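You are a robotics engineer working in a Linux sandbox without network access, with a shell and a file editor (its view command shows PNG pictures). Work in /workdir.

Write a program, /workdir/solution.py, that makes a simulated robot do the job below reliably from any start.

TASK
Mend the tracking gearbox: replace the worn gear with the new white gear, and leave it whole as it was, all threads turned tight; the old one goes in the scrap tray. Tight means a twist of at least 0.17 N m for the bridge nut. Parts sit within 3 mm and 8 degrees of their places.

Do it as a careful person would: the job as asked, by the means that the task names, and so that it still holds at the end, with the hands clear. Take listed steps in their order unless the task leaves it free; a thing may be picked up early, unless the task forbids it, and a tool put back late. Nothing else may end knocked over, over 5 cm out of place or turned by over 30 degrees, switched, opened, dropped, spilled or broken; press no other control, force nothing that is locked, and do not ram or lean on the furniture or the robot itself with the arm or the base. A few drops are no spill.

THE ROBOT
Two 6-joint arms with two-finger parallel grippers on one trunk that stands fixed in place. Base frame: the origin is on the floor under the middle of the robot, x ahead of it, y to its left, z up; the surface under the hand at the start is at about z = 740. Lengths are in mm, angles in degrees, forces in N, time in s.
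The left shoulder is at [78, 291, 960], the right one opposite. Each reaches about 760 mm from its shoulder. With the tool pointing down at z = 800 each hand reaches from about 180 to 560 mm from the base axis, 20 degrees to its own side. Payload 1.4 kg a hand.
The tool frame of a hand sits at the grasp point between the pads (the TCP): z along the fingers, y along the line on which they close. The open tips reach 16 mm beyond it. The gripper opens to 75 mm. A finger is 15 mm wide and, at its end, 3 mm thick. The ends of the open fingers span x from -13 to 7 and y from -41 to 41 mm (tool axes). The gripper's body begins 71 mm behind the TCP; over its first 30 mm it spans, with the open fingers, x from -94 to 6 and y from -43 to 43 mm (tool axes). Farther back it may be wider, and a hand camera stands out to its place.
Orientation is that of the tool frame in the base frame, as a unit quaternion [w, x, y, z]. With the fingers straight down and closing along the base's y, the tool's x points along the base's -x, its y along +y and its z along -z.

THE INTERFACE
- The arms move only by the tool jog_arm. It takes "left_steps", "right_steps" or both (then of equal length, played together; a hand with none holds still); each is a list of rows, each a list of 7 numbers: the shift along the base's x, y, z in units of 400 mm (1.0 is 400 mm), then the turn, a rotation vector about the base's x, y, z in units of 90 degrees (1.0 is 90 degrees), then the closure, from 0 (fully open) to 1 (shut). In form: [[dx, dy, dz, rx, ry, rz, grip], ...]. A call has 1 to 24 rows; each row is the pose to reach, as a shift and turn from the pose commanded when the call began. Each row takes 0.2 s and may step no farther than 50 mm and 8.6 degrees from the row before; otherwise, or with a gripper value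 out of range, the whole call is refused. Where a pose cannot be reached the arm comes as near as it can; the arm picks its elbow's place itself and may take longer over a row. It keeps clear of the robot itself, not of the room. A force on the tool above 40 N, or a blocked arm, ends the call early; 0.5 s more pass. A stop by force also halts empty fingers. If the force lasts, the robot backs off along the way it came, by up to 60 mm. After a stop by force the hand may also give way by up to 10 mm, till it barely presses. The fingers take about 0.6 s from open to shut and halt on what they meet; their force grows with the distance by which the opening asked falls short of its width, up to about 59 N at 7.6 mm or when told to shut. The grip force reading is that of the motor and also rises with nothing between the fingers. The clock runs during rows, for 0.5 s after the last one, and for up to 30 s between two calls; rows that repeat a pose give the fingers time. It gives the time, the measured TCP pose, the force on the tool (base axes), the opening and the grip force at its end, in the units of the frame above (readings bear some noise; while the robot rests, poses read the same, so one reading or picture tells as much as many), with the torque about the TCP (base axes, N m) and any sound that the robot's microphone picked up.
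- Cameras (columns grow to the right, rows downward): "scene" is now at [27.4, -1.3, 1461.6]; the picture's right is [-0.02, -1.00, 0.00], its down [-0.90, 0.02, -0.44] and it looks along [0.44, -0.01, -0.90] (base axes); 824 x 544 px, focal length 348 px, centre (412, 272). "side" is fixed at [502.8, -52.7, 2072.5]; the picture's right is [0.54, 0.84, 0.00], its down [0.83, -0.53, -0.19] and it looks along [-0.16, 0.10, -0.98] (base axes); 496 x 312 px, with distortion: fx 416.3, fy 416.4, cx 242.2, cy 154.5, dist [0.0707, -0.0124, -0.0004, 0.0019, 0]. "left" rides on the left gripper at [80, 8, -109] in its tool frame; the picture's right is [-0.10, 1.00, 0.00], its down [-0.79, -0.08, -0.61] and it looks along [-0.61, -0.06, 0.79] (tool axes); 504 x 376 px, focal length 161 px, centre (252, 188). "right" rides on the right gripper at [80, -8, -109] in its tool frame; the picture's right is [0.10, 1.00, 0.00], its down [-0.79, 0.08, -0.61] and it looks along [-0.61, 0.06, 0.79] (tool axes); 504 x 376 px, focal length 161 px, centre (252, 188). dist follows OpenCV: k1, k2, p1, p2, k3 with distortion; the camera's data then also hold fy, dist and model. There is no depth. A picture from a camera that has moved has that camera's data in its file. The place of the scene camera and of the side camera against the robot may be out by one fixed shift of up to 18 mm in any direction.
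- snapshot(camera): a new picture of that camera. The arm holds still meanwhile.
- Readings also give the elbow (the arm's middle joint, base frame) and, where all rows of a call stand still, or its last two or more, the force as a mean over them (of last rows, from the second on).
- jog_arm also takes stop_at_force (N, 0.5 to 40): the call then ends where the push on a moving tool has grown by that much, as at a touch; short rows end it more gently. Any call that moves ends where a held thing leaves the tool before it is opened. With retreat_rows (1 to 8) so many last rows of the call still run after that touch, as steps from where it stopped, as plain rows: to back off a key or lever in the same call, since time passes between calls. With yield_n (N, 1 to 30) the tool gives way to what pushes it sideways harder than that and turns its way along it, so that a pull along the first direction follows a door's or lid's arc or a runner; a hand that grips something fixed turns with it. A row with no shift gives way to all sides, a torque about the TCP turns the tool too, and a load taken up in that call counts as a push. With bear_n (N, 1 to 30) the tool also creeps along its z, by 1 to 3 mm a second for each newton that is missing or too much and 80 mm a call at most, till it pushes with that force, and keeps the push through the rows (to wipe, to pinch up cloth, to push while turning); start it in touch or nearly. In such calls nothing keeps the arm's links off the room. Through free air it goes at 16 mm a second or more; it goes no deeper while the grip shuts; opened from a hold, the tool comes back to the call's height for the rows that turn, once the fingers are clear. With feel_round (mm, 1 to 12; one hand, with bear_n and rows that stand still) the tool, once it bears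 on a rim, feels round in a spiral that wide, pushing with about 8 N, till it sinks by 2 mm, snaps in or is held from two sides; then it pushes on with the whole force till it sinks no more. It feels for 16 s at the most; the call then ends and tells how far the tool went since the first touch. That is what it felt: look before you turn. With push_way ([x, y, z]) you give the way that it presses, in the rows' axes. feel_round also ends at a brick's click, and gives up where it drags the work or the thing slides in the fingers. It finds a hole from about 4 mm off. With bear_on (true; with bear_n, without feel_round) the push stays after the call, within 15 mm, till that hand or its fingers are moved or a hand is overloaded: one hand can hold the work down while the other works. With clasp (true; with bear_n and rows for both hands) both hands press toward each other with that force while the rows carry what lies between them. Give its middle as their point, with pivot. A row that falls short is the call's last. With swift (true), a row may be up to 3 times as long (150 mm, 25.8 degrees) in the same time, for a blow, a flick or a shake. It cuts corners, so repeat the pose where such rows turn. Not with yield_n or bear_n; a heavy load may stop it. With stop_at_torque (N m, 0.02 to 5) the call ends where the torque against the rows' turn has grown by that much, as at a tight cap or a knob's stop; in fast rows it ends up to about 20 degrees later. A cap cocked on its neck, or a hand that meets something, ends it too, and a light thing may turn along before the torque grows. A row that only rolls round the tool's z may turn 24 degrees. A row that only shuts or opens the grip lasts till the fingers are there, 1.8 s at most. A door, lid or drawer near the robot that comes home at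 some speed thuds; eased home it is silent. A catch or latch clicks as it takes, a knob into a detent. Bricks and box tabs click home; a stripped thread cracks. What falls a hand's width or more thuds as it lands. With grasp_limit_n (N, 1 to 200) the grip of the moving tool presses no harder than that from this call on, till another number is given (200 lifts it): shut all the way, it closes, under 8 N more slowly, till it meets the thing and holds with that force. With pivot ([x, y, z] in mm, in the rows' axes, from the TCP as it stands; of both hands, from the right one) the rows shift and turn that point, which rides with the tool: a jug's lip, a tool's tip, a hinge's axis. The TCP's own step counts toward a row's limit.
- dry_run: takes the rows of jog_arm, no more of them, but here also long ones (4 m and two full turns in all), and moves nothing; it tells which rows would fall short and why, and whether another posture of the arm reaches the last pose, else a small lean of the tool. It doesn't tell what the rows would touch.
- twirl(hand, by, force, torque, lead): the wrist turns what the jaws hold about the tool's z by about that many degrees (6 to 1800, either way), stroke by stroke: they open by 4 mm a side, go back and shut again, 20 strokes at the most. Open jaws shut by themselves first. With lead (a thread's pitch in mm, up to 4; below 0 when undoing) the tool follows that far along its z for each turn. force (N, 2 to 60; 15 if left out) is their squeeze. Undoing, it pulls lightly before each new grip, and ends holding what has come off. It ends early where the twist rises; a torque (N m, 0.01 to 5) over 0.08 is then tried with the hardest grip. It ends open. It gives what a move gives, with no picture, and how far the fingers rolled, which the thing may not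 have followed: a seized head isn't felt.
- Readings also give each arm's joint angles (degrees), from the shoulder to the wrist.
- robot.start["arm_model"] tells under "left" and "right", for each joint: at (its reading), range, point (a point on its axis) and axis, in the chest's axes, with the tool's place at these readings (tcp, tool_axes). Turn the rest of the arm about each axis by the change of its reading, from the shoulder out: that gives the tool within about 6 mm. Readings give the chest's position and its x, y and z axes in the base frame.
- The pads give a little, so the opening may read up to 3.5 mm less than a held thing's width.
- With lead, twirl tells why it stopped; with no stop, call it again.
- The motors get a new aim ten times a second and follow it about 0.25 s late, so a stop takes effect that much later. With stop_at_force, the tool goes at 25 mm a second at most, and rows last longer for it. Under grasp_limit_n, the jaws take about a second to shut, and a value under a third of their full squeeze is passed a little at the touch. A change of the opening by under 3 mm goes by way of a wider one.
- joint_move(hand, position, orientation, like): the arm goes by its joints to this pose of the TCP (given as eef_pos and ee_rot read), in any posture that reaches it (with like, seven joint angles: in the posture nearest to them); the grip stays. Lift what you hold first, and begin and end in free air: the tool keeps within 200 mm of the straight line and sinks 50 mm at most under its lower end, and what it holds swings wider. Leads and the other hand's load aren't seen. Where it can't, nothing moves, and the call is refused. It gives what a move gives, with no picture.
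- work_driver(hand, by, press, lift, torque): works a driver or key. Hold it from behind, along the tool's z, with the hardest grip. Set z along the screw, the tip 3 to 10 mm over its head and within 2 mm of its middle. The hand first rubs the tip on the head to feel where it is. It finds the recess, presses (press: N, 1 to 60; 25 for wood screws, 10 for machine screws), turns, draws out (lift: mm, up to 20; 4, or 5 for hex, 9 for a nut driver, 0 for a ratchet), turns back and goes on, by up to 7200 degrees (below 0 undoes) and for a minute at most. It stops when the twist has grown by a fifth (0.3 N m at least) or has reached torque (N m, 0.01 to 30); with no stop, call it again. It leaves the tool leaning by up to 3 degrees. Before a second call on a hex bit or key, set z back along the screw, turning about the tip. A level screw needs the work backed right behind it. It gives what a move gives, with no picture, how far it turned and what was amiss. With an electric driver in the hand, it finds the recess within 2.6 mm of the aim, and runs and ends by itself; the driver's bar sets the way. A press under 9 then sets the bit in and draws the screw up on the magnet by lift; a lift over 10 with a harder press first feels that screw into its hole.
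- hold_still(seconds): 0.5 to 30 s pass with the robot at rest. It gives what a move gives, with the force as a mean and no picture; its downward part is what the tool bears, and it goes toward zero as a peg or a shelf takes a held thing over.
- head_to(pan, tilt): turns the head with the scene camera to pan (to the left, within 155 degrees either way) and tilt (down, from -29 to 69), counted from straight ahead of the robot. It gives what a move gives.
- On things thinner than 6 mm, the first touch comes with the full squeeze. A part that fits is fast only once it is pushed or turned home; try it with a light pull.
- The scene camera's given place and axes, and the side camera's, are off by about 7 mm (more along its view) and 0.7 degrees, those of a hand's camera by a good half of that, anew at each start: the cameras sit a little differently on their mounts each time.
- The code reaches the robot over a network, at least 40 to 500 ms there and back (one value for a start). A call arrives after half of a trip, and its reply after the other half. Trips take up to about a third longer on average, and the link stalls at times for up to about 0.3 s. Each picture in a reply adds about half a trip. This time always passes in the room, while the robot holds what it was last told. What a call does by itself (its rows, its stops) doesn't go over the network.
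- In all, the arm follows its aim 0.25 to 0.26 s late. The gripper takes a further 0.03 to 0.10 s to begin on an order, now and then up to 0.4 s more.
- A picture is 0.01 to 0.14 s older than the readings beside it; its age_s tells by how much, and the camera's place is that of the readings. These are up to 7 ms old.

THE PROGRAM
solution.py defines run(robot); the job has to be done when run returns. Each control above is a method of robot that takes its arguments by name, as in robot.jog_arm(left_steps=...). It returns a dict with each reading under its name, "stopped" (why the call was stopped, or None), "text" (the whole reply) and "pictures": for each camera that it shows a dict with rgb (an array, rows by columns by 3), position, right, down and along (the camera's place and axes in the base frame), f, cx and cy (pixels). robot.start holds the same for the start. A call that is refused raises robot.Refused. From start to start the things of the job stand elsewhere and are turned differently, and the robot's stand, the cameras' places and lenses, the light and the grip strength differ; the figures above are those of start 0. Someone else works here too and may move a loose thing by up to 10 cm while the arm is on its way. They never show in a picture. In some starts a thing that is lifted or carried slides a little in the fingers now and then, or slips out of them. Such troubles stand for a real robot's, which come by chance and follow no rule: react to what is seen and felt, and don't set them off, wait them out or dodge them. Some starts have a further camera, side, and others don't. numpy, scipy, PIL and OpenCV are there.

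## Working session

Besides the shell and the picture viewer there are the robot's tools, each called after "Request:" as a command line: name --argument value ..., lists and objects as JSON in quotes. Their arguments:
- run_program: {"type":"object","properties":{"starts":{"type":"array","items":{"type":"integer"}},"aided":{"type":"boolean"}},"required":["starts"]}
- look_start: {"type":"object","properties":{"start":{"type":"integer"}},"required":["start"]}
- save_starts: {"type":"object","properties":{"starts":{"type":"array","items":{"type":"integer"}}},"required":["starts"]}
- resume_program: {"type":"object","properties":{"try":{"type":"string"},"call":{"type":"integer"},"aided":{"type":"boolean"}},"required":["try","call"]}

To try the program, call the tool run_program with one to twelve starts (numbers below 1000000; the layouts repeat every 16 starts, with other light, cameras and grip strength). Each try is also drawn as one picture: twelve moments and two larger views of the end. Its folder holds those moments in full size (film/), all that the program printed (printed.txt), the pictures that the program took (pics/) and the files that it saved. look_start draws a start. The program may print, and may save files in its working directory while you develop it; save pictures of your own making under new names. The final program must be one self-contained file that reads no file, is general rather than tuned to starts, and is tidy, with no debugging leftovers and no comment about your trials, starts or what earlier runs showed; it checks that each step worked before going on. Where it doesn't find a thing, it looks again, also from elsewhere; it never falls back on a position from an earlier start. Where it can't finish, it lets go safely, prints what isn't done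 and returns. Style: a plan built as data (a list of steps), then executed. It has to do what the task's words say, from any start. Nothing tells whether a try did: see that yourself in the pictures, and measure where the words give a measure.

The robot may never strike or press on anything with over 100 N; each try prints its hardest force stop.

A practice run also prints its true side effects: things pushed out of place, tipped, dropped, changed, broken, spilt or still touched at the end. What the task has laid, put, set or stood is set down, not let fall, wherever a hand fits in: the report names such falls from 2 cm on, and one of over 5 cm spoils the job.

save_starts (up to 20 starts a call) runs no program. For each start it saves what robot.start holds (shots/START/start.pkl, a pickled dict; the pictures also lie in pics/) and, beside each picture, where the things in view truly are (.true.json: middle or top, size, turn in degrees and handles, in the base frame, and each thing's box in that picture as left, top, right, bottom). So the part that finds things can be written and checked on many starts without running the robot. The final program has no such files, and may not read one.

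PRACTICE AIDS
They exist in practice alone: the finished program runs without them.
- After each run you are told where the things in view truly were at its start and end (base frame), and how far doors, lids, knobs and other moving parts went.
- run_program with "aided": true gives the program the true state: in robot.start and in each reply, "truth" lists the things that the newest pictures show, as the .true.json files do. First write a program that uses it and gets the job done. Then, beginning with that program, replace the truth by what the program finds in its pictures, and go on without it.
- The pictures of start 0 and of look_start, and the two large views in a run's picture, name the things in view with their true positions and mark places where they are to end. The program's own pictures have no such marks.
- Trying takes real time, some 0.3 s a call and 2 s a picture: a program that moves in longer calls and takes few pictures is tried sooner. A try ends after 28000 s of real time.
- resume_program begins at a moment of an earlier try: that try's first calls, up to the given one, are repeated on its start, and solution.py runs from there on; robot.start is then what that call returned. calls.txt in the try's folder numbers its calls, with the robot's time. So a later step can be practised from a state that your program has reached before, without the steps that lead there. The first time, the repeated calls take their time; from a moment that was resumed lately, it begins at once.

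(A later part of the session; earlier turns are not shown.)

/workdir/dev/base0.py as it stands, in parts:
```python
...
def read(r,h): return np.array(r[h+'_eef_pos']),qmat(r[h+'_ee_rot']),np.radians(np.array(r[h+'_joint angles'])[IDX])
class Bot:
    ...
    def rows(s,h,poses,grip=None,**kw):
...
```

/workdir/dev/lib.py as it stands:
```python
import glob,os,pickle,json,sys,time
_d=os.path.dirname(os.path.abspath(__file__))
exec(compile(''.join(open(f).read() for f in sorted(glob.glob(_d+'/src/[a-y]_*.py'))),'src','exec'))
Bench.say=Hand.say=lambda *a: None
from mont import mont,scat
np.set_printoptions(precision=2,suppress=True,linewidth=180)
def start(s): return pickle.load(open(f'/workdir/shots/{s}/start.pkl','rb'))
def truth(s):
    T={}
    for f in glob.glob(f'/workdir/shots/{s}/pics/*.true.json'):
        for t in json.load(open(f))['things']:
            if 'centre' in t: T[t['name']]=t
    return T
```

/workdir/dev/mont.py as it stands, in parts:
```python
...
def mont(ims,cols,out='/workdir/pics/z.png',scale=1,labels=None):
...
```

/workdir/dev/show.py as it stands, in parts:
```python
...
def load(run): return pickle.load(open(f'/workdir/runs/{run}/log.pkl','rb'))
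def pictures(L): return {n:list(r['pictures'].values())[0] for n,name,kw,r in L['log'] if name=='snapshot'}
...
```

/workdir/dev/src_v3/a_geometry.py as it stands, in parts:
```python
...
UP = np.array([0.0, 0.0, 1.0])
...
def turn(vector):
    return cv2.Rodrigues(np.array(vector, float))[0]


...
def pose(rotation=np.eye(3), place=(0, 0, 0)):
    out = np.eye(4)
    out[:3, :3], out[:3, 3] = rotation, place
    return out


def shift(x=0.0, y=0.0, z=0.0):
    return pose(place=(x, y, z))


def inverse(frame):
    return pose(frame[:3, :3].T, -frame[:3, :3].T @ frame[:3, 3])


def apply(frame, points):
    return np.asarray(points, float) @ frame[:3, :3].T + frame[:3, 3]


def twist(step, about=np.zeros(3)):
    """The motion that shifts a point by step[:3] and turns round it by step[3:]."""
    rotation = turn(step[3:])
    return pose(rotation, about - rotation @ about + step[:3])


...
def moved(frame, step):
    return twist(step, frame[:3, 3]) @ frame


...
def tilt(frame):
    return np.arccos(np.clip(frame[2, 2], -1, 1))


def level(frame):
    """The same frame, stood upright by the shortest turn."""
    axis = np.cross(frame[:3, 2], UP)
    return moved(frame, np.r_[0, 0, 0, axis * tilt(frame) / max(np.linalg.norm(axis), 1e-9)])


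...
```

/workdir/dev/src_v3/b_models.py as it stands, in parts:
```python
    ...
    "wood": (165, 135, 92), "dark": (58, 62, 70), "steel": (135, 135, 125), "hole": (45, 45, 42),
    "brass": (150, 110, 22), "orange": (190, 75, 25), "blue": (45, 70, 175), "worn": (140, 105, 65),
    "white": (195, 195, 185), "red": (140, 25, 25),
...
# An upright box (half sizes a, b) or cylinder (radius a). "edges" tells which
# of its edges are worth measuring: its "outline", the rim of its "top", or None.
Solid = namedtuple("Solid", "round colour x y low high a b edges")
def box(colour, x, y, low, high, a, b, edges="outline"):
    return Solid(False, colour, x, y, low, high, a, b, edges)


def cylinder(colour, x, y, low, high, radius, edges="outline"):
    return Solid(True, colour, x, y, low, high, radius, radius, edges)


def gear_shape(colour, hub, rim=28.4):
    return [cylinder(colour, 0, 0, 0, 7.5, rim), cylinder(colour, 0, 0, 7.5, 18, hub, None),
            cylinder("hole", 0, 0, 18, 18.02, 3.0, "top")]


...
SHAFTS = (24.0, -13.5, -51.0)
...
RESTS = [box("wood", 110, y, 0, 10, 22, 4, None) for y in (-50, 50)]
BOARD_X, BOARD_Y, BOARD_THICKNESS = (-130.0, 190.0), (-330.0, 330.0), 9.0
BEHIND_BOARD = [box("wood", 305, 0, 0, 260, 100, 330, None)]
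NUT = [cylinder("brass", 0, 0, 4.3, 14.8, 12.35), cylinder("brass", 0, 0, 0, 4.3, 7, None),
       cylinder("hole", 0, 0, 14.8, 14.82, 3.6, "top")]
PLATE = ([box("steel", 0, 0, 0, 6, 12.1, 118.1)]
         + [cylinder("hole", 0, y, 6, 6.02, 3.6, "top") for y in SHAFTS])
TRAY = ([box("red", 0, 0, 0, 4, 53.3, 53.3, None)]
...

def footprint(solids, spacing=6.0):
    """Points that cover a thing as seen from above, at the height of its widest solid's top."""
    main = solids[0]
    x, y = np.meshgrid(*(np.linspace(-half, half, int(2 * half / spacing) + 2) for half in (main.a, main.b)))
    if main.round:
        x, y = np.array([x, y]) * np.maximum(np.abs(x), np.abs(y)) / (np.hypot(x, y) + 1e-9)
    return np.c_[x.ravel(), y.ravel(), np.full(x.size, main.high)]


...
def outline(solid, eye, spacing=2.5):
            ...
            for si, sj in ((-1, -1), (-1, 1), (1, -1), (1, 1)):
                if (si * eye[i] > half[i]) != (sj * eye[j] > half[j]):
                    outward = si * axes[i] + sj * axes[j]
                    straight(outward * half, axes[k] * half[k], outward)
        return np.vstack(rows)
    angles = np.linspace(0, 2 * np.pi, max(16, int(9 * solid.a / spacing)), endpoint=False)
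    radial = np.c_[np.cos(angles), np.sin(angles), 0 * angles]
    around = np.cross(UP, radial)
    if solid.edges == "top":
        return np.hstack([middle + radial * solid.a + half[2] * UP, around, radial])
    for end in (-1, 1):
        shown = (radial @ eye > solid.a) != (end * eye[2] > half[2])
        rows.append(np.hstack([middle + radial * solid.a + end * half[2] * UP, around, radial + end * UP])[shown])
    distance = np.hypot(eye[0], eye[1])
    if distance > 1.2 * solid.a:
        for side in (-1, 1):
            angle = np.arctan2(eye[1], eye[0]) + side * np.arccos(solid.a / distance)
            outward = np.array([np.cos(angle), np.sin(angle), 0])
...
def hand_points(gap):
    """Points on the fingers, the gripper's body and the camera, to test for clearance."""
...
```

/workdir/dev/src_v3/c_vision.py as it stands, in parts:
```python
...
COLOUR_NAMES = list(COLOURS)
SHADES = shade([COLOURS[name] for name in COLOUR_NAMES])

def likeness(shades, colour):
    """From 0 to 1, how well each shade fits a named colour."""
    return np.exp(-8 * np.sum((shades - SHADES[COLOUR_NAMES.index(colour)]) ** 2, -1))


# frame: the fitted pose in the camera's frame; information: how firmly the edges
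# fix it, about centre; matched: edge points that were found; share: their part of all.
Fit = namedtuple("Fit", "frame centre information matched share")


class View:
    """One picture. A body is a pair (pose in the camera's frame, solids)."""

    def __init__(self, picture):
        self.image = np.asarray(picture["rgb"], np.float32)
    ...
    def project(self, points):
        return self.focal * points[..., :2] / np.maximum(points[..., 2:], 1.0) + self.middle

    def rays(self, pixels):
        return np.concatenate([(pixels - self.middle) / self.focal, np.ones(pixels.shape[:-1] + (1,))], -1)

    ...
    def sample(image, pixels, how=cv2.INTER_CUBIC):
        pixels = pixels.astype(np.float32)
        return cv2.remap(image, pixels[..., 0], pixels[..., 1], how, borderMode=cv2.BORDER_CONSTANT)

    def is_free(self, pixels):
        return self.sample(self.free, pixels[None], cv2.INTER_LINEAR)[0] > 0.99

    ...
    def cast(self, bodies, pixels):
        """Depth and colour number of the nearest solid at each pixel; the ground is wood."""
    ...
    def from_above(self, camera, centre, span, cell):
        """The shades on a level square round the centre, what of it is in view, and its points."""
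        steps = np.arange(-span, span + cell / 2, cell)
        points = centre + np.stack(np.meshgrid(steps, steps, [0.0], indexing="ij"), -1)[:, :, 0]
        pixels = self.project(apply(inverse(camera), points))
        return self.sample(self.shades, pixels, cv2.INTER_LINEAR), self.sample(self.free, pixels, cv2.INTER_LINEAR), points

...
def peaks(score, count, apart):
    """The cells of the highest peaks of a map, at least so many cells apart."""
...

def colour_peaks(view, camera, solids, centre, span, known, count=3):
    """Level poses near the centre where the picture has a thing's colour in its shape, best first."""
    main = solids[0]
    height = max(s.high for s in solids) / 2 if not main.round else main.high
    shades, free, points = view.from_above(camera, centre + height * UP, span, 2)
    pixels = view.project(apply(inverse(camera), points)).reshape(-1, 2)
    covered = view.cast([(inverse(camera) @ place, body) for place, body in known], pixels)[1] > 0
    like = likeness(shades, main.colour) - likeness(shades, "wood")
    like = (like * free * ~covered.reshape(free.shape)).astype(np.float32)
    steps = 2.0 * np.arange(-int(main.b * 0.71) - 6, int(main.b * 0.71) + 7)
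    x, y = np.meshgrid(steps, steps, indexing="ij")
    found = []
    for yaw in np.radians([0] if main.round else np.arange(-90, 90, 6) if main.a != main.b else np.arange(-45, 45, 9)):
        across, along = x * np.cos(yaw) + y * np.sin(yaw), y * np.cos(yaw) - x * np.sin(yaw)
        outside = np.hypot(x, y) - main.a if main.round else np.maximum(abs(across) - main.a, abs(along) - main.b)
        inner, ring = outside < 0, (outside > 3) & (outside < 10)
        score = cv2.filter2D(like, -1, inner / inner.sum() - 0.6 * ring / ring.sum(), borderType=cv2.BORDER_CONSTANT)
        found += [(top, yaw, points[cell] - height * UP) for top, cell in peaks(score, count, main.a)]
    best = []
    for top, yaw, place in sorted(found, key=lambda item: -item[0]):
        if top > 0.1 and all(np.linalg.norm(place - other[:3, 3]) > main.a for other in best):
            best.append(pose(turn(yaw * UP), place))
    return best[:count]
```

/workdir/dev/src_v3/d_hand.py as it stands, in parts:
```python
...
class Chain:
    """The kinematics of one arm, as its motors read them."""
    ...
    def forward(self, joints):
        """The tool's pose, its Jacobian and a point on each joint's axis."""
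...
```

```bash
cd /workdir/dev; cat > t23.py <<'EOF'
from lib import *
import re
D=sum((pickle.load(open(f'/workdir/runs/014_start{s}/body.pkl','rb')) for s in (12,28)),[])
D=[d for d in D if 'at its end' not in d[3]]
st=start(12); CH={s:Chain(st,s) for s in ('left','right')}
bad=np.array(['body' in d[3] for d in D]); rows=[]
for s,T,j,t in D:
    sg=1 if s=='left' else -1; P=CH[s].forward(j)[2]; f={}
    for n,p in dict(cam=apply(T,(80,0,-109)),tcp=T[:3,3],body=apply(T,(-94,0,-85)),wr=apply(T,(-44,0,-166)),el=P[2],j4=P[3],j5=P[4]).items():
        f[n+'.x']=p[0]; f[n+'.y']=p[1]*sg; f[n+'.|y|']=abs(p[1]); f[n+'.z']=p[2]; f[n+'.r']=np.hypot(p[0],p[1]); f[n+'.sh']=np.hypot(p[0]-78,p[1]-291*sg); f[n+'.osh']=np.hypot(p[0]-78,p[1]+291*sg)
    for k in range(6): f['q%d'%k]=np.degrees(j[k])*(sg if k in(0,) else 1)
    rows.append(f)
N=list(rows[0]); X=np.array([[f[n] for n in N] for f in rows])
C=[(n,op,th,(X[:,i]<th) if op=='<' else (X[:,i]>th)) for i,n in enumerate(N) for th in np.percentile(X[:,i],np.arange(2,99,2)) for op in '<>']
M=np.array([c[3] for c in C]).astype(np.float32); left=bad.copy()
for it in range(6):
    w=(left*1.0-3.0*~bad).astype(np.float32); S=(M*w)@M.T; a,b=np.unravel_index(S.argmax(),S.shape)
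    m=M[a]*M[b]; c=((M*m)@w).argmax(); m=(m*M[c])>0
    print([ '%s %s %.0f'%C[k][:3] for k in (a,b,c)],'new bad',(m&left).sum(),'good',(m&~bad).sum()); left&=~m
print('left',left.sum(),'of',bad.sum())
print(Counter(re.findall(r'short: (row [0-9, ]+)',d[3])[0] for d in D if 'body' in d[3]))
print([d[3] for d in D if 'body' in d[3]][:2])
EOF
python3 t23.py
```

```text
['wr.x < 223', 'wr.sh < 454', 'tcp.x < 298'] new bad 168 good 6
['cam.r < 196', 'q4 > 105', 'cam.y > -115'] new bad 21 good 0
['body.x < 203', 'el.r > 180', 'cam.z < 878'] new bad 13 good 0
['cam.x < 178', 'q3 < 9', 'cam.x > 103'] new bad 8 good 0
['body.sh < 235', 'j4.x < 237', 'cam.x > 124'] new bad 9 good 0
['wr.y < -56', 'wr.r < 247', 'cam.x > 103'] new bad 5 good 0
left 25 of 249
Counter({'row 2 ': 248, 'row 1, 2 ': 1})
["left hand would fall short: row 2 (row 2: the arm would meet the robot's body; short by 47.0 mm and 0.0 degrees; no clear posture reaches the last pose from here; it does with the tool turned by [-11.0, 28.0, 0.0] degrees about the base axes)", "right hand would fall short: row 2 (row 2: the arm would meet the robot's body; short by 18.0 mm and 0.0 degrees; no clear posture reaches the last pose from here; it does with the tool turned by [-7.0, 8.0, 10.0] degrees about the base axes)"]
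```

```bash
cd /workdir/dev; cat > t23.py <<'EOF'
from lib import *
import re
from scipy.optimize import differential_evolution
D=sum((pickle.load(open(f'/workdir/runs/014_start{s}/body.pkl','rb')) for s in (12,28)),[])
D=[d for d in D if 'at its end' not in d[3]]
bad=np.array(['body' in d[3] for d in D])
short=np.array([float(re.findall(r'short by ([0-9.]+)',d[3])[-1]) if b else 0 for d,b in zip(D,bad)])
print(np.percentile(short[bad],[5,25,50,75,95]))
T=np.array([shift(z=s)@d[1] for d,s in zip(D,short)])
def pts(T,p): return T[:,:3,:3]@np.array(p,float)+T[:,:3,3]
def sd(P,X,Y,Z):
    g=np.c_[P[:,0]-X,np.abs(P[:,1])-Y,P[:,2]-Z]; return np.linalg.norm(np.maximum(g,0),axis=1)+np.minimum(g.max(1),0)
S=[(80,0,-109),(-44,0,-166),(-44,0,-110),(-70,0,-85),(0,0,-40)]
def gap(v,T): return np.array([sd(pts(T,p),*v[:3])-r for p,r in zip(S,v[3:])])
def cost(v):
    g=gap(v,T).min(0); return np.sum(np.minimum(np.abs(g[bad]),15))+np.sum(np.minimum(np.maximum(-g[~bad],0),15))
r=differential_evolution(cost,[(100,240),(100,500),(700,1000)]+[(0,90)]*len(S),seed=1,maxiter=150,tol=1e-4); v=r.x; print(v,r.fun/len(D))
G=gap(v,T); g=G.min(0); print(np.percentile(g[bad],[2,10,50,90,95,98]),np.percentile(g[~bad],[1,5,10]),Counter(G.argmin(0)[bad]))
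T0=np.array([d[1] for d in D]); g0=gap(v,T0).min(0)
for m in (0,3,6,10,15,20): print(m,'missed bad',(bad&(g0>m)).sum(),'lost good',(~bad&(g0<m)).sum())
EOF
python3 t23.py
```

```text
[ 9.  31.  50.  70.  95.6]
[183.42 140.22 868.86   0.    17.45  10.95  38.77  31.01] 2.8478071628550015
[-18.85  -8.41   0.96  20.43  45.69  63.23] [-10.08  -3.13   2.48] Counter({np.int64(4): 103, np.int64(0): 87, np.int64(3): 59})
0 missed bad 61 lost good 33
3 missed bad 43 lost good 41
6 missed bad 39 lost good 50
10 missed bad 29 lost good 72
15 missed bad 22 lost good 103
20 missed bad 18 lost good 140
```

```bash
cd /workdir/dev; cat > t21.py <<'EOF'
from show import *
ims=[];labs=[]
for spec in sys.argv[1:]:
    run,n,col=spec.split(':'); n=int(n); L=load(run); P=pictures(L)
    f=[f for f in L['fits'] if f['pic']==n and f['solids'][0][1]==col][0]
    v=View(P[n]); c=v.project(apply(f['frame'],(0,0,8))).astype(int); h=64
    im=Image.fromarray(np.asarray(P[n]['rgb'],np.uint8)).crop((c[0]-h,c[1]-h,c[0]+h,c[1]+h)).resize((256,256),Image.BICUBIC)
    ims.append(im); labs.append(spec[4:])
    g=np.array([(r*np.cos(a),r*np.sin(a),7.5) for r in (16,20,23) for a in np.radians(np.arange(-60,61,10))]); F=f['frame'].copy()
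    e=inverse(F)[:3,3]; g=g@turn(UP*np.arctan2(e[1],e[0])).T
    print(spec,np.median(v.sample(v.shades,v.project(apply(F,g))[None])[0],0),SHADES[COLOUR_NAMES.index('worn')],SHADES[0])
mont(ims,4,labels=labs)
EOF
python3 t21.py 013_start19:317:worn 013_start23:259:worn 013_start26:324:worn 013_start32:248:worn
```

```text
013_start19:317:worn [ 0.21 -0.34  1.78] [ 0.26 -0.42  1.92] [ 0.19 -0.35  2.  ]
013_start23:259:worn [ 0.22 -0.36  1.85] [ 0.26 -0.42  1.92] [ 0.19 -0.35  2.  ]
013_start26:324:worn [ 0.21 -0.45  1.59] [ 0.26 -0.42  1.92] [ 0.19 -0.35  2.  ]
013_start32:248:worn [ 0.22 -0.35  1.83] [ 0.26 -0.42  1.92] [ 0.19 -0.35  2.  ]
```

View /workdir/pics/z.png

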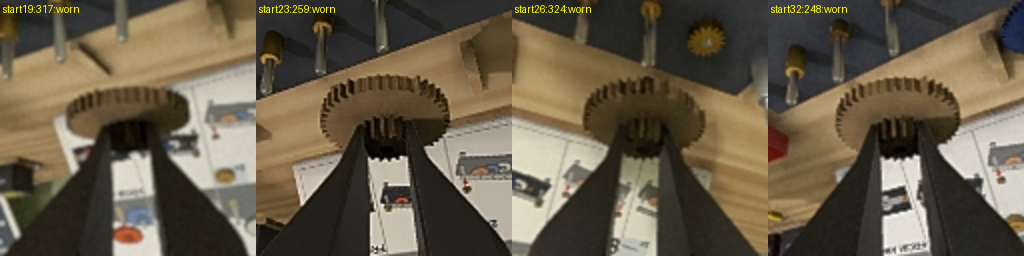

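```bash
cd /workdir/dev; python3 - <<'EOF'
import re
def sub(f,a,b,n=1):
    s=open(f).read(); assert s.count(a)>=1,(f,a); assert n==0 or s.count(a)==n,(f,a,s.count(a)); open(f,'w').write(s.replace(a,b))
A='src/a_geometry.py'; B='src/b_models.py'; C='src/c_vision.py'
sub(A,'''def level(frame):
    """The same frame, stood upright by the shortest turn."""
    axis = np.cross(frame[:3, 2], UP)
    return moved(frame, np.r_[0, 0, 0, axis * tilt(frame) / max(np.linalg.norm(axis), 1e-9)])
''','''def aligned(frame, axis, about):
    """The frame turned the shortest way, round a point, so that its z lies along the axis."""
    normal = np.cross(frame[:3, 2], axis)
    angle = np.arctan2(np.linalg.norm(normal), frame[:3, 2] @ axis)
    return twist(np.r_[0, 0, 0, normal * angle / max(np.linalg.norm(normal), 1e-12)], about) @ frame


def level(frame):
    return aligned(frame, UP, frame[:3, 3])
''')
sub(B,'"worn": (140, 105, 65)','"worn": (98, 76, 46)')
sub(B,'''# of its edges are worth measuring: its "outline", the rim of its "top", or None.''','''# of its edges are worth measuring: its "outline", the rims of its "ends", or None.''')
sub(B,'''            cylinder("hole", 0, 0, 18, 18.02, 3.0, "top")]''','''            hole(0, 18, 3.0)]''')
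sub(B,'''def gear_shape(colour, hub, rim=28.4):
    return [cylinder(colour, 0, 0, 0, 7.5, rim), cylinder(colour, 0, 0, 7.5, 18, hub, None),
            hole(0, 18, 3.0)]''','''def hole(y, depth, radius):
    return cylinder("hole", 0, y, -0.02, depth + 0.02, radius, "ends")


def gear_shape(colour, hub, rim=28.4):
    return [cylinder(colour, 0, 0, 0, 7.5, rim), cylinder(colour, 0, 0, 7.5, 18, hub, None), hole(0, 18, 3.0)]''')
sub(B,'''NUT = [cylinder("brass", 0, 0, 4.3, 14.8, 12.35), cylinder("brass", 0, 0, 0, 4.3, 7, None),
       cylinder("hole", 0, 0, 14.8, 14.82, 3.6, "top")]
PLATE = ([box("steel", 0, 0, 0, 6, 12.1, 118.1)]
         + [cylinder("hole", 0, y, 6, 6.02, 3.6, "top") for y in SHAFTS])''','''NUT = [cylinder("brass", 0, 0, 4.3, 14.8, 12.35), cylinder("brass", 0, 0, 0, 4.3, 7, None), hole(0, 14.8, 3.6)]
PLATE = [box("steel", 0, 0, 0, 6, 12.1, 118.1)] + [hole(y, 6, 3.6) for y in SHAFTS]''')
sub(B,'''BOARD_X, BOARD_Y, BOARD_THICKNESS = (-130.0, 190.0), (-330.0, 330.0), 9.0
''','''BOARD = box("wood", 30, 0, -9, 0, 160, 330, None)
''')
sub(B,'''    if solid.edges == "top":
        return np.hstack([middle + radial * solid.a + half[2] * UP, around, radial])''','''    if solid.edges == "ends":
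        return np.hstack([middle + radial * solid.a + np.sign(eye[2]) * half[2] * UP, around, radial])''')
sub(B,'''def footprint(solids''','''def middle_of(place, solids):
    """The middle of a thing's widest solid."""
    return apply(place, (0, 0, (solids[0].low + solids[0].high) / 2))


def lowest(place, solids):
    """The height of a thing's lowest point."""
    slope = np.abs(place[2, :2])
    return min(apply(place, (s.x, s.y, z))[2] - (s.a * np.hypot(*slope) if s.round else slope @ (s.a, s.b))
               for s in solids for z in (s.low, s.high))


def apart(one, other, solids):
    """How far two poses of a thing differ, in mm; a round thing's spin does not count."""
    main = solids[0]
    points = [(0, 0, main.high), (0, 0, main.high + 15)] + ([] if main.round else [(0, main.b / 2, 0)])
    return np.linalg.norm(apply(one, points) - apply(other, points), axis=1).max()


def attitudes():
    """Rotations that point a thing's axis in all directions, about 30 degrees apart."""
    return [turn(bearing * UP) @ turn((0, slant, 0)) for slant in np.radians(np.arange(0, 181, 30))
            for bearing in np.linspace(0, 2 * np.pi, int(11 * np.sin(slant) + 1.5), endpoint=False)]


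def footprint(solids''')
sub(C,'''def likeness(shades, colour):
    """From 0 to 1, how well each shade fits a named colour."""
    return np.exp(-8 * np.sum((shades - SHADES[COLOUR_NAMES.index(colour)]) ** 2, -1))
''','''def likeness(shades, colour):
    """From 0 to 1, how well each shade fits a named colour."""
    return np.exp(-8 * np.sum((shades - SHADES[COLOUR_NAMES.index(colour)]) ** 2, -1))


def votes_for(shades, colour, expected):
    """From -1 to 1, whether each shade is a named colour rather than the numbered one expected there."""
    sought, behind = SHADES[COLOUR_NAMES.index(colour)], SHADES[expected]
    way, offset = sought - behind, shades - (sought + behind) / 2
    square = np.sum(way ** 2, -1) + 1e-6
    along = np.sum(offset * way, -1) / square
    aside = np.linalg.norm(offset - np.clip(along, -0.5, 1)[..., None] * way, axis=-1)
    return np.minimum(np.clip(4 * along, -1, 1), np.clip(3 - aside / 0.12, -0.5, 1)) * np.minimum(square / 0.04, 1)
''')
s=open(C).read(); i=s.index('def colour_peaks')
s=s[:i]+'''def colour_peaks(view, camera, solids, centre, span, known, count=3):
    """Level poses near the centre where the picture has a thing's colour in its shape, best first."""
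    main = solids[0]
    height = max(s.high for s in solids) / 2 if not main.round else main.high
    shades, free, points = view.from_above(camera, centre + height * UP, span, 2)
    pixels = view.project(apply(inverse(camera), points)).reshape(-1, 2)
    expected = view.cast([(inverse(camera) @ place, body) for place, body in known], pixels)[1]
    like = (votes_for(shades, main.colour, expected.reshape(free.shape)) * free).astype(np.float32)
    steps = 2.0 * np.arange(-int(main.b * 0.71) - 6, int(main.b * 0.71) + 7)
    x, y = np.meshgrid(steps, steps, indexing="ij")
    found = []
    for yaw in np.radians([0] if main.round else np.arange(-90, 90, 6) if main.a != main.b else np.arange(-45, 45, 9)):
        across, along = x * np.cos(yaw) + y * np.sin(yaw), y * np.cos(yaw) - x * np.sin(yaw)
        outside = np.hypot(x, y) - main.a if main.round else np.maximum(abs(across) - main.a, abs(along) - main.b)
        inner, ring = outside < 0, (outside > 3) & (outside < 10)
        score = cv2.filter2D(like, -1, inner / inner.sum() - 0.6 * ring / ring.sum(), borderType=cv2.BORDER_CONSTANT)
        found += [(top, yaw, points[cell] - height * UP) for top, cell in peaks(score, count, main.a)]
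    best = []
    for top, yaw, place in sorted(found, key=lambda item: -item[0]):
        if top > 0.1 and all(np.linalg.norm(place - other[:3, 3]) > main.a for other in best):
            best.append(pose(turn(yaw * UP), place))
    return best[:count]


class Patch:
    """The part of a picture round a guessed pose of a thing, to judge other poses by."""

    def __init__(self, view, camera, solids, guess, known):
        self.view, self.solids, self.back = view, solids, inverse(camera)
        rim = view.project(apply(self.back @ guess, footprint(solids) * (1.7, 1.7 if solids[0].round else 1.2, 1)))
        size = np.array(view.free.shape[::-1])
        low, high = np.clip(rim.min(0) - 8, 0, size - 1), np.clip(rim.max(0) + 8, 1, size)
        step = max(1.0, np.sqrt(np.prod(high - low) / 3000))
        pixels = np.stack(np.meshgrid(*(np.arange(a, b, step) for a, b in zip(low, high))), -1).reshape(-1, 2)
        self.pixels = pixels[view.is_free(pixels)]
        self.depth, expected = view.cast([(self.back @ place, body) for place, body in known], self.pixels)
        self.shades = view.shades[tuple(np.round(self.pixels).astype(int).clip(0, size - 1).T[::-1])]
        self.votes = votes_for(self.shades, solids[0].colour, expected)

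    def overlap(self, place):
        """From 0 to 1, how well the thing at this pose covers the pixels of its colour and no others."""
        depth, colour = self.view.cast([(self.back @ place, self.solids)], self.pixels)
        holes = (depth < self.depth) & (colour == COLOUR_NAMES.index("hole"))
        face = (depth < self.depth) & ~holes
        if face.sum() < 20:
            return 0.0
        dark = np.clip((np.median(self.shades[face, 2]) - self.shades[holes, 2]) / 0.25, 0, 1)
        ayes, noes = np.maximum(self.votes, 0), np.maximum(-self.votes, 0)
        return (0.85 * ayes[face].sum() / (ayes[~holes].sum() + noes[face].sum() + 1)
                + 0.15 * (dark.sum() + 2) / (len(dark) + 4))

    def likeliest(self, heights, count=4):
        """Unlike poses of a round thing, its middle at one of the heights, that best cover the patch's colour."""
        camera, ayes = inverse(self.back), np.maximum(self.votes, 0) + 1e-9
        target = ayes @ self.pixels / ayes.sum()
        for _ in range(3):
            near = ayes * np.exp(-4.5 * np.sum(((self.pixels - target) / np.ptp(self.pixels, axis=0)) ** 2, 1))
            target = near @ self.pixels / near.sum()
        ray = camera[:3, :3] @ self.view.rays(target)
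        places = [pose(rotation, camera[:3, 3] + ray * (height - camera[2, 3]) / ray[2]
                       - middle_of(pose(rotation), self.solids)) for rotation in attitudes() for height in heights]
        best = []
        for place in sorted(places, key=self.overlap, reverse=True):
            if all(place[:3, 2] @ other[:3, 2] < 0.7 for other in best):
                best.append(place)
        return best[:count]
'''
open(C,'w').write(s)
EOF
grep -n "BOARD_X\|BOARD_Y\|BOARD_THICK" src/*.py | cut -c1-160; ls t*.py | tr '\n' ' '; sed -n 1,40p t12.py
cat > t24.py <<'EOF'
from lib import *
D=sum((pickle.load(open(f'/workdir/runs/014_start{s}/body.pkl','rb')) for s in (12,28)),[])
D=[d for d in D if 'at its end' not in d[3]]
bad=np.array(['body' in d[3] for d in D])
x=np.array([apply(d[1],np.vstack([hand_points(37),(-44,0,-166)]))[:,0].min() for d in D])
print(np.percentile(x[bad],[50,90,97,99,100]))
EOF
python3 t24.py
```

```text
src/e_bench.py:54:        return min((local - (BOARD_X[0], BOARD_Y[0])).min(), ((BOARD_X[1], BOARD_Y[1]) - local).min())
src/e_bench.py:141:        guess[2, 3] = self.board[2, 3] + (TRAY[0].high if in_tray else -BOARD_THICKNESS if inside < 0 else 0)
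src/f_grips.py:92:            for x in np.arange(BOARD_X[0] + 25, 100, 12):
t1.py t10.py t11.py t12.py t13.py t14.py t15.py t16.py t17.py t18.py t19.py t2.py t20.py t21.py t22.py t23.py t3.py t4.py t5.py t6.py t7.py t8.py t9.py from lib import *
class R: pass
Bench.say=lambda *a:None
def bench(s,cls=None):
    r=R(); r.start=start(s); T=truth(s); b=(cls or Job)(r)
    c=T['gearbox chassis']['centre']; b.board=b.gearbox=shift(c[0],c[1],749)
    w=T['white gear']; b.lying['white gear']=shift(w['centre'][0],w['centre'][1],749)
    if w['tilt']>5: b.lying['white gear']=pose(turn([0,-np.radians(w['tilt']),0]),(w['centre'][0]+3,w['centre'][1],748))
    t=T['scrap tray']; b.lying['tray']=pose(turn(UP*np.radians(t['yaw'])),(t['centre'][0],t['centre'][1],749))
    return b
def g2s(g): return None if g is None else '%s lean %d side %s'%(g.hand.side,g.lean,g.side)
def gs(l): return [(round(c),g2s(g)) for c,g in l]
if __name__=='__main__':
  for s in map(int,sys.argv[1:]):
    t0=time.time(); b=bench(s); print('== start',s,b.gearbox[:2,3],'white',b.lying['white gear'][:2,3]-b.gearbox[:2,3],'tray',b.lying['tray'][:2,3]-b.gearbox[:2,3])
    for n in ('right nut','left nut','plate','orange gear','blue gear'):
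        g=None
        if 'nut' in n: g,lo,_,hi=b.choose_swing(n); print('   swing',g2s(g),round(hi-lo),end=''); del b.seated[n]
        g,spot=b.choose_move(n,b.seat(n),g); b.hand=g.hand
        print('  ',n,g2s(g),'spot',spot[:2,3]-b.gearbox[:2,3],round(np.degrees(heading(spot))),'%.1fs'%(time.time()-t0))
        b.seated.pop(n,0); b.lying[n]=spot
    print('   worn',gs(b.choose_grips('worn gear',[b.seat('worn gear'),b.lying['tray']@shift(z=4)])))
    del b.seated['worn gear']
    if tilt(b.lying['white gear'])>.1:
        g,spot=b.choose_move('white gear',b.lying['white gear'],goal=b.seat('white gear')); print('   relay',g2s(g),spot[:2,3]-b.gearbox[:2,3]); b.lying['white gear']=spot
    for n in ('white gear','blue gear','orange gear','plate','left nut','right nut'):
        print('   back',n,gs(b.choose_grips(n,[b.lying[n],b.seat(n)])),'%.1fs'%(time.time()-t0)); del b.lying[n]; b.seated[n]=0
[127.51 156.63 161.18 164.4  165.03]
```

```bash
cd /workdir/dev; wc -l src/*; cat src/a_geometry.py src/b_models.py
```

```text
   98 src/a_geometry.py
  224 src/b_models.py
  331 src/c_vision.py
  322 src/d_hand.py
  271 src/e_bench.py
  118 src/f_grips.py
  412 src/g_job.py
   80 src/z_dev.py
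 1856 total
"""Replace the worn gear of the tracking gearbox.

Everything is measured against the gearbox itself: a model of it is fitted to
the hand cameras' pictures, which tells where the fingers truly are. Lengths
are in mm; angles are in radians unless a name or a comment says degrees.
"""
from collections import Counter, namedtuple

import cv2
import numpy as np
from scipy.optimize import least_squares
from scipy.spatial.transform import Rotation

UP = np.array([0.0, 0.0, 1.0])


class Trouble(Exception):
    """A step did not work."""


# ---------------------------------------------------------------- geometry

def turn(vector):
    return cv2.Rodrigues(np.array(vector, float))[0]


def turn_of(matrix):
    return Rotation.from_matrix(matrix).as_rotvec()


def pose(rotation=np.eye(3), place=(0, 0, 0)):
    out = np.eye(4)
    out[:3, :3], out[:3, 3] = rotation, place
    return out


def shift(x=0.0, y=0.0, z=0.0):
    return pose(place=(x, y, z))


def inverse(frame):
    return pose(frame[:3, :3].T, -frame[:3, :3].T @ frame[:3, 3])


def apply(frame, points):
    return np.asarray(points, float) @ frame[:3, :3].T + frame[:3, 3]


def twist(step, about=np.zeros(3)):
    """The motion that shifts a point by step[:3] and turns round it by step[3:]."""
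    rotation = turn(step[3:])
    return pose(rotation, about - rotation @ about + step[:3])


def difference(to, start):
    """Shift of the origin and turn from one frame to another."""
    return np.r_[to[:3, 3] - start[:3, 3], turn_of(to[:3, :3] @ start[:3, :3].T)]


def moved(frame, step):
    return twist(step, frame[:3, 3]) @ frame


def skew(v):
    return np.array([[0, -v[2], v[1]], [v[2], 0, -v[0]], [-v[1], v[0], 0]])


def carry(lever):
    """Maps a small shift and turn at one point to those at that point plus lever."""
    out = np.eye(6)
    out[:3, 3:] = -skew(lever)
    return out


def heading(frame):
    return np.arctan2(frame[1, 1], frame[0, 1]) - np.pi / 2


def tilt(frame):
    return np.arccos(np.clip(frame[2, 2], -1, 1))


def aligned(frame, axis, about):
    """The frame turned the shortest way, round a point, so that its z lies along the axis."""
    normal = np.cross(frame[:3, 2], axis)
    angle = np.arctan2(np.linalg.norm(normal), frame[:3, 2] @ axis)
    return twist(np.r_[0, 0, 0, normal * angle / max(np.linalg.norm(normal), 1e-12)], about) @ frame


def level(frame):
    return aligned(frame, UP, frame[:3, 3])


def pointing_down(yaw, lean):
    """Tool axes for a yaw and a lean about the closing line, both in degrees."""
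    return turn(np.radians(yaw) * UP) @ turn([0, -np.radians(lean), 0]) @ np.diag([-1.0, 1.0, -1.0])


# ---------------------------------------------------------------- shapes of the things

COLOURS = {
    "wood": (165, 135, 92), "dark": (58, 62, 70), "steel": (135, 135, 125), "hole": (45, 45, 42),
    "brass": (150, 110, 22), "orange": (190, 75, 25), "blue": (45, 70, 175), "worn": (98, 76, 46),
    "white": (195, 195, 185), "red": (140, 25, 25),
}

# An upright box (half sizes a, b) or cylinder (radius a). "edges" tells which
# of its edges are worth measuring: its "outline", the rims of its "ends", or None.
Solid = namedtuple("Solid", "round colour x y low high a b edges")


def box(colour, x, y, low, high, a, b, edges="outline"):
    return Solid(False, colour, x, y, low, high, a, b, edges)


def cylinder(colour, x, y, low, high, radius, edges="outline"):
    return Solid(True, colour, x, y, low, high, radius, radius, edges)


def hole(y, depth, radius):
    return cylinder("hole", 0, y, -0.02, depth + 0.02, radius, "ends")


def gear_shape(colour, hub, rim=28.4):
    return [cylinder(colour, 0, 0, 0, 7.5, rim), cylinder(colour, 0, 0, 7.5, 18, hub, None), hole(0, 18, 3.0)]


# The gearbox's frame lies on the board under its middle, y towards the motor.
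POSTS = (105.0, -105.0)
SHAFTS = (24.0, -13.5, -51.0)
STUD_TOP, SHAFT_TOP = 90.0, 76.0
CHASSIS = (
    [box("dark", 0, 0, 24, 30.6, 44.4, 119.3), cylinder("brass", 0, 61.5, 33, 41, 9, None)]
    + [cylinder("steel", 0, y, 30.6, 71, 6.8) for y in POSTS]
    + [cylinder("steel", 0, y, 71, STUD_TOP, 3) for y in POSTS]
    + [cylinder("steel", 0, y, 30.6, SHAFT_TOP, 2.5) for y in SHAFTS]
    + [cylinder("hole", x, y, 0, 24, 9, None) for x in (-35, 35) for y in (-108, 108)]
)
RESTS = [box("wood", 110, y, 0, 10, 22, 4, None) for y in (-50, 50)]
BOARD = box("wood", 30, 0, -9, 0, 160, 330, None)
BEHIND_BOARD = [box("wood", 305, 0, 0, 260, 100, 330, None)]
NUT = [cylinder("brass", 0, 0, 4.3, 14.8, 12.35), cylinder("brass", 0, 0, 0, 4.3, 7, None), hole(0, 14.8, 3.6)]
PLATE = [box("steel", 0, 0, 0, 6, 12.1, 118.1)] + [hole(y, 6, 3.6) for y in SHAFTS]
TRAY = ([box("red", 0, 0, 0, 4, 53.3, 53.3, None)]
        + [box("red", s * 51.3, 0, 1.5, 24, 2, 50) for s in (-1, 1)]
        + [box("red", 0, s * 51.3, 1.5, 24, 50, 2) for s in (-1, 1)])

PITCH, THREAD = 1.0, 6.0  # of the studs: a nut comes free this high over its seat

# seat: the part's foot in the gearbox's frame; pin: top of what it slides onto;
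# width: across the grip; tips: height of the fingertips over its foot when held;
# lands: how high over its seat it comes to rest when it is put on.
Kind = namedtuple("Kind", "solids seat pin width tips lands", defaults=[None] * 4 + [0.0])
KINDS = {
    "left nut": Kind(NUT, (0, POSTS[0], 77), STUD_TOP, 23.5, 3.5, THREAD),
    "right nut": Kind(NUT, (0, POSTS[1], 77), STUD_TOP, 23.5, 3.5, THREAD),
    "plate": Kind(PLATE, (0, 0, 71), STUD_TOP, 23, 0.0),
    "orange gear": Kind(gear_shape("orange", 7), (0, SHAFTS[2], 51), SHAFT_TOP, 17.5, 9.5),
    "blue gear": Kind(gear_shape("blue", 9), (0, SHAFTS[1], 42), SHAFT_TOP, 17.5, 9.5),
    "worn gear": Kind(gear_shape("worn", 9, 27), (0, SHAFTS[0], 33), SHAFT_TOP, 17.5, 9.5),
    "white gear": Kind(gear_shape("white", 9), (0, SHAFTS[0], 33), SHAFT_TOP, 17.5, 9.5),
    "tray": Kind(TRAY),
}


def offset_solids(solids, by):
    return [s._replace(x=s.x + by[0], y=s.y + by[1], low=s.low + by[2], high=s.high + by[2]) for s in solids]


def middle_of(place, solids):
    """The middle of a thing's widest solid."""
    return apply(place, (0, 0, (solids[0].low + solids[0].high) / 2))


def lowest(place, solids):
    """The height of a thing's lowest point."""
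    slope = np.abs(place[2, :2])
    return min(apply(place, (s.x, s.y, z))[2] - (s.a * np.hypot(*slope) if s.round else slope @ (s.a, s.b))
               for s in solids for z in (s.low, s.high))


def apart(one, other, solids):
    """How far two poses of a thing differ, in mm; a round thing's spin does not count."""
    main = solids[0]
    points = [(0, 0, main.high), (0, 0, main.high + 15)] + ([] if main.round else [(0, main.b / 2, 0)])
    return np.linalg.norm(apply(one, points) - apply(other, points), axis=1).max()


def attitudes():
    """Rotations that point a thing's axis in all directions, about 30 degrees apart."""
    return [turn(bearing * UP) @ turn((0, slant, 0)) for slant in np.radians(np.arange(0, 181, 30))
            for bearing in np.linspace(0, 2 * np.pi, int(11 * np.sin(slant) + 1.5), endpoint=False)]


def footprint(solids, spacing=6.0):
    """Points that cover a thing as seen from above, at the height of its widest solid's top."""
    main = solids[0]
    x, y = np.meshgrid(*(np.linspace(-half, half, int(2 * half / spacing) + 2) for half in (main.a, main.b)))
    if main.round:
        x, y = np.array([x, y]) * np.maximum(np.abs(x), np.abs(y)) / (np.hypot(x, y) + 1e-9)
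    return np.c_[x.ravel(), y.ravel(), np.full(x.size, main.high)]


def ray_depth(solid, origin, rays):
    """How far along each ray the solid is met (infinite where it is missed)."""
    x, y = origin[0] - solid.x, origin[1] - solid.y
    with np.errstate(divide="ignore", invalid="ignore"):
        spans = [((solid.low - origin[2]) / rays[:, 2], (solid.high - origin[2]) / rays[:, 2])]
        if solid.round:
            a, b = rays[:, 0] ** 2 + rays[:, 1] ** 2, x * rays[:, 0] + y * rays[:, 1]
            root = np.sqrt(b * b - a * (x * x + y * y - solid.a ** 2))
            spans.append(((-b - root) / a, (-b + root) / a))
        else:
            spans.append(((-solid.a - x) / rays[:, 0], (solid.a - x) / rays[:, 0]))
            spans.append(((-solid.b - y) / rays[:, 1], (solid.b - y) / rays[:, 1]))
        enter = np.max([np.minimum(*span) for span in spans], 0)
        leave = np.min([np.maximum(*span) for span in spans], 0)
        return np.where((enter < leave) & (enter > 0), enter, np.inf)


def clearance(points, bodies):
    """The least distance from any of the points to any solid of the bodies."""
    least = np.inf
    for frame, solids in bodies:
        local = apply(inverse(frame), points)
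        for s in solids:
            x, y = np.abs(local[:, 0] - s.x), np.abs(local[:, 1] - s.y)
            z = np.maximum(s.low - local[:, 2], local[:, 2] - s.high)
            gaps = np.c_[np.hypot(x, y) - s.a, z] if s.round else np.c_[x - s.a, y - s.b, z]
            least = min(least, (np.linalg.norm(np.maximum(gaps, 0), axis=1) + np.minimum(gaps.max(1), 0)).min())
    return least


def segment(start, end, outward, count):
    """Points on a straight edge, each with the edge's direction and its outward side."""
    start, end = np.array(start, float), np.array(end, float)
    along = (end - start) / np.linalg.norm(end - start)
    points = start + (end - start) * ((np.arange(count) + 0.5) / count)[:, None]
    return np.hstack([points, np.tile(np.r_[along, outward], (count, 1))])


def outline(solid, eye, spacing=2.5):
    """Edge points of a solid as seen from the eye, in the form that segment gives."""
    middle = np.array([solid.x, solid.y, (solid.low + solid.high) / 2])
    half = np.array([solid.a, solid.b, (solid.high - solid.low) / 2])
    eye = eye - middle
    rows = []

    def straight(centre, reach, outward):
        count = max(1, int(2 * np.linalg.norm(reach) / spacing))
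        rows.append(segment(middle + centre - reach, middle + centre + reach, outward, count))

    if not solid.round:
        axes = np.eye(3)
        for i, j, k in ((0, 1, 2), (0, 2, 1), (1, 2, 0)):
            for si, sj in ((-1, -1), (-1, 1), (1, -1), (1, 1)):
                if (si * eye[i] > half[i]) != (sj * eye[j] > half[j]):
                    outward = si * axes[i] + sj * axes[j]
                    straight(outward * half, axes[k] * half[k], outward)
        return np.vstack(rows)
    angles = np.linspace(0, 2 * np.pi, max(16, int(9 * solid.a / spacing)), endpoint=False)
    radial = np.c_[np.cos(angles), np.sin(angles), 0 * angles]
    around = np.cross(UP, radial)
    if solid.edges == "ends":
        return np.hstack([middle + radial * solid.a + np.sign(eye[2]) * half[2] * UP, around, radial])
    for end in (-1, 1):
        shown = (radial @ eye > solid.a) != (end * eye[2] > half[2])
        rows.append(np.hstack([middle + radial * solid.a + end * half[2] * UP, around, radial + end * UP])[shown])
    distance = np.hypot(eye[0], eye[1])
    if distance > 1.2 * solid.a:
        for side in (-1, 1):
            angle = np.arctan2(eye[1], eye[0]) + side * np.arccos(solid.a / distance)
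            outward = np.array([np.cos(angle), np.sin(angle), 0])
            straight(outward * solid.a, half[2] * UP, outward)
    return np.vstack(rows)


# ---------------------------------------------------------------- shape of the hand (tool frame)

TIP = 15.0


def finger_back(z):
    return -8.5 - 0.87 * np.maximum(12.5 - z, 0)


def finger_thickness(z):
    return 2.8 + 0.18 * (14 - z) + 0.24 * np.maximum(-13.5 - z, 0)


def finger_edges(gap):
    """The edges of the two fingers that the hand's own camera sees."""
    g = gap / 2
    one = np.vstack([
        segment((6, g + 2.7, 13), (6, g + 7.3, -12.5), (0, 1, 0), 14),
        segment((6, g + 8.2, -14.5), (6, g + 21.5, -46.5), (0, 1, 0), 20),
        segment((6, g + 0.3, 14.25), (6, g + 2.5, 14.25), (0, 0, 1), 3),
        segment((4, g - 0.2, 14), (-7, g - 0.2, 14), (0, -1, 0), 5),
        segment((-10.5, g + 0.2, 10.4), (-22, g + 0.35, -2.7), (0, -1, 0), 9)])
    return np.vstack([one, one * np.tile([1, -1, 1], 3)])


def hand_hulls(gap):
    """Corner points of convex pieces that together cover the hand as its camera sees it."""
    hulls = [[(x, y, z) for x in (7, -60) for y in (-75, 75) for z in (-58, -105)]]
    for side in (-1, 1):
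        for heights in ((14.3, -13.5), (-13.5, -72)):
            hulls.append([(x, side * (gap / 2 + y), z) for z in heights
                          for x in (6, finger_back(z)) for y in (0, finger_thickness(z))])
    return hulls


def hand_points(gap):
    """Points on the fingers, the gripper's body and the camera, to test for clearance."""
    points = [(x, side * (gap / 2 + y), z) for z in np.arange(TIP, -60, -5) for side in (-1, 1)
              for x in np.linspace(finger_back(z), 7, int(-finger_back(z) / 6) + 2)
              for y in (0, finger_thickness(z))]
    points += [(x, y, -60) for x in np.linspace(-94, 6, 11) for y in np.linspace(-60, 60, 13)]
    points += [(80 + x, y, -109 + z) for x in (-18, 0, 18) for y in (-24, -12, 0, 12, 24) for z in (-18, 0, 18)]
    return np.array(points)
```

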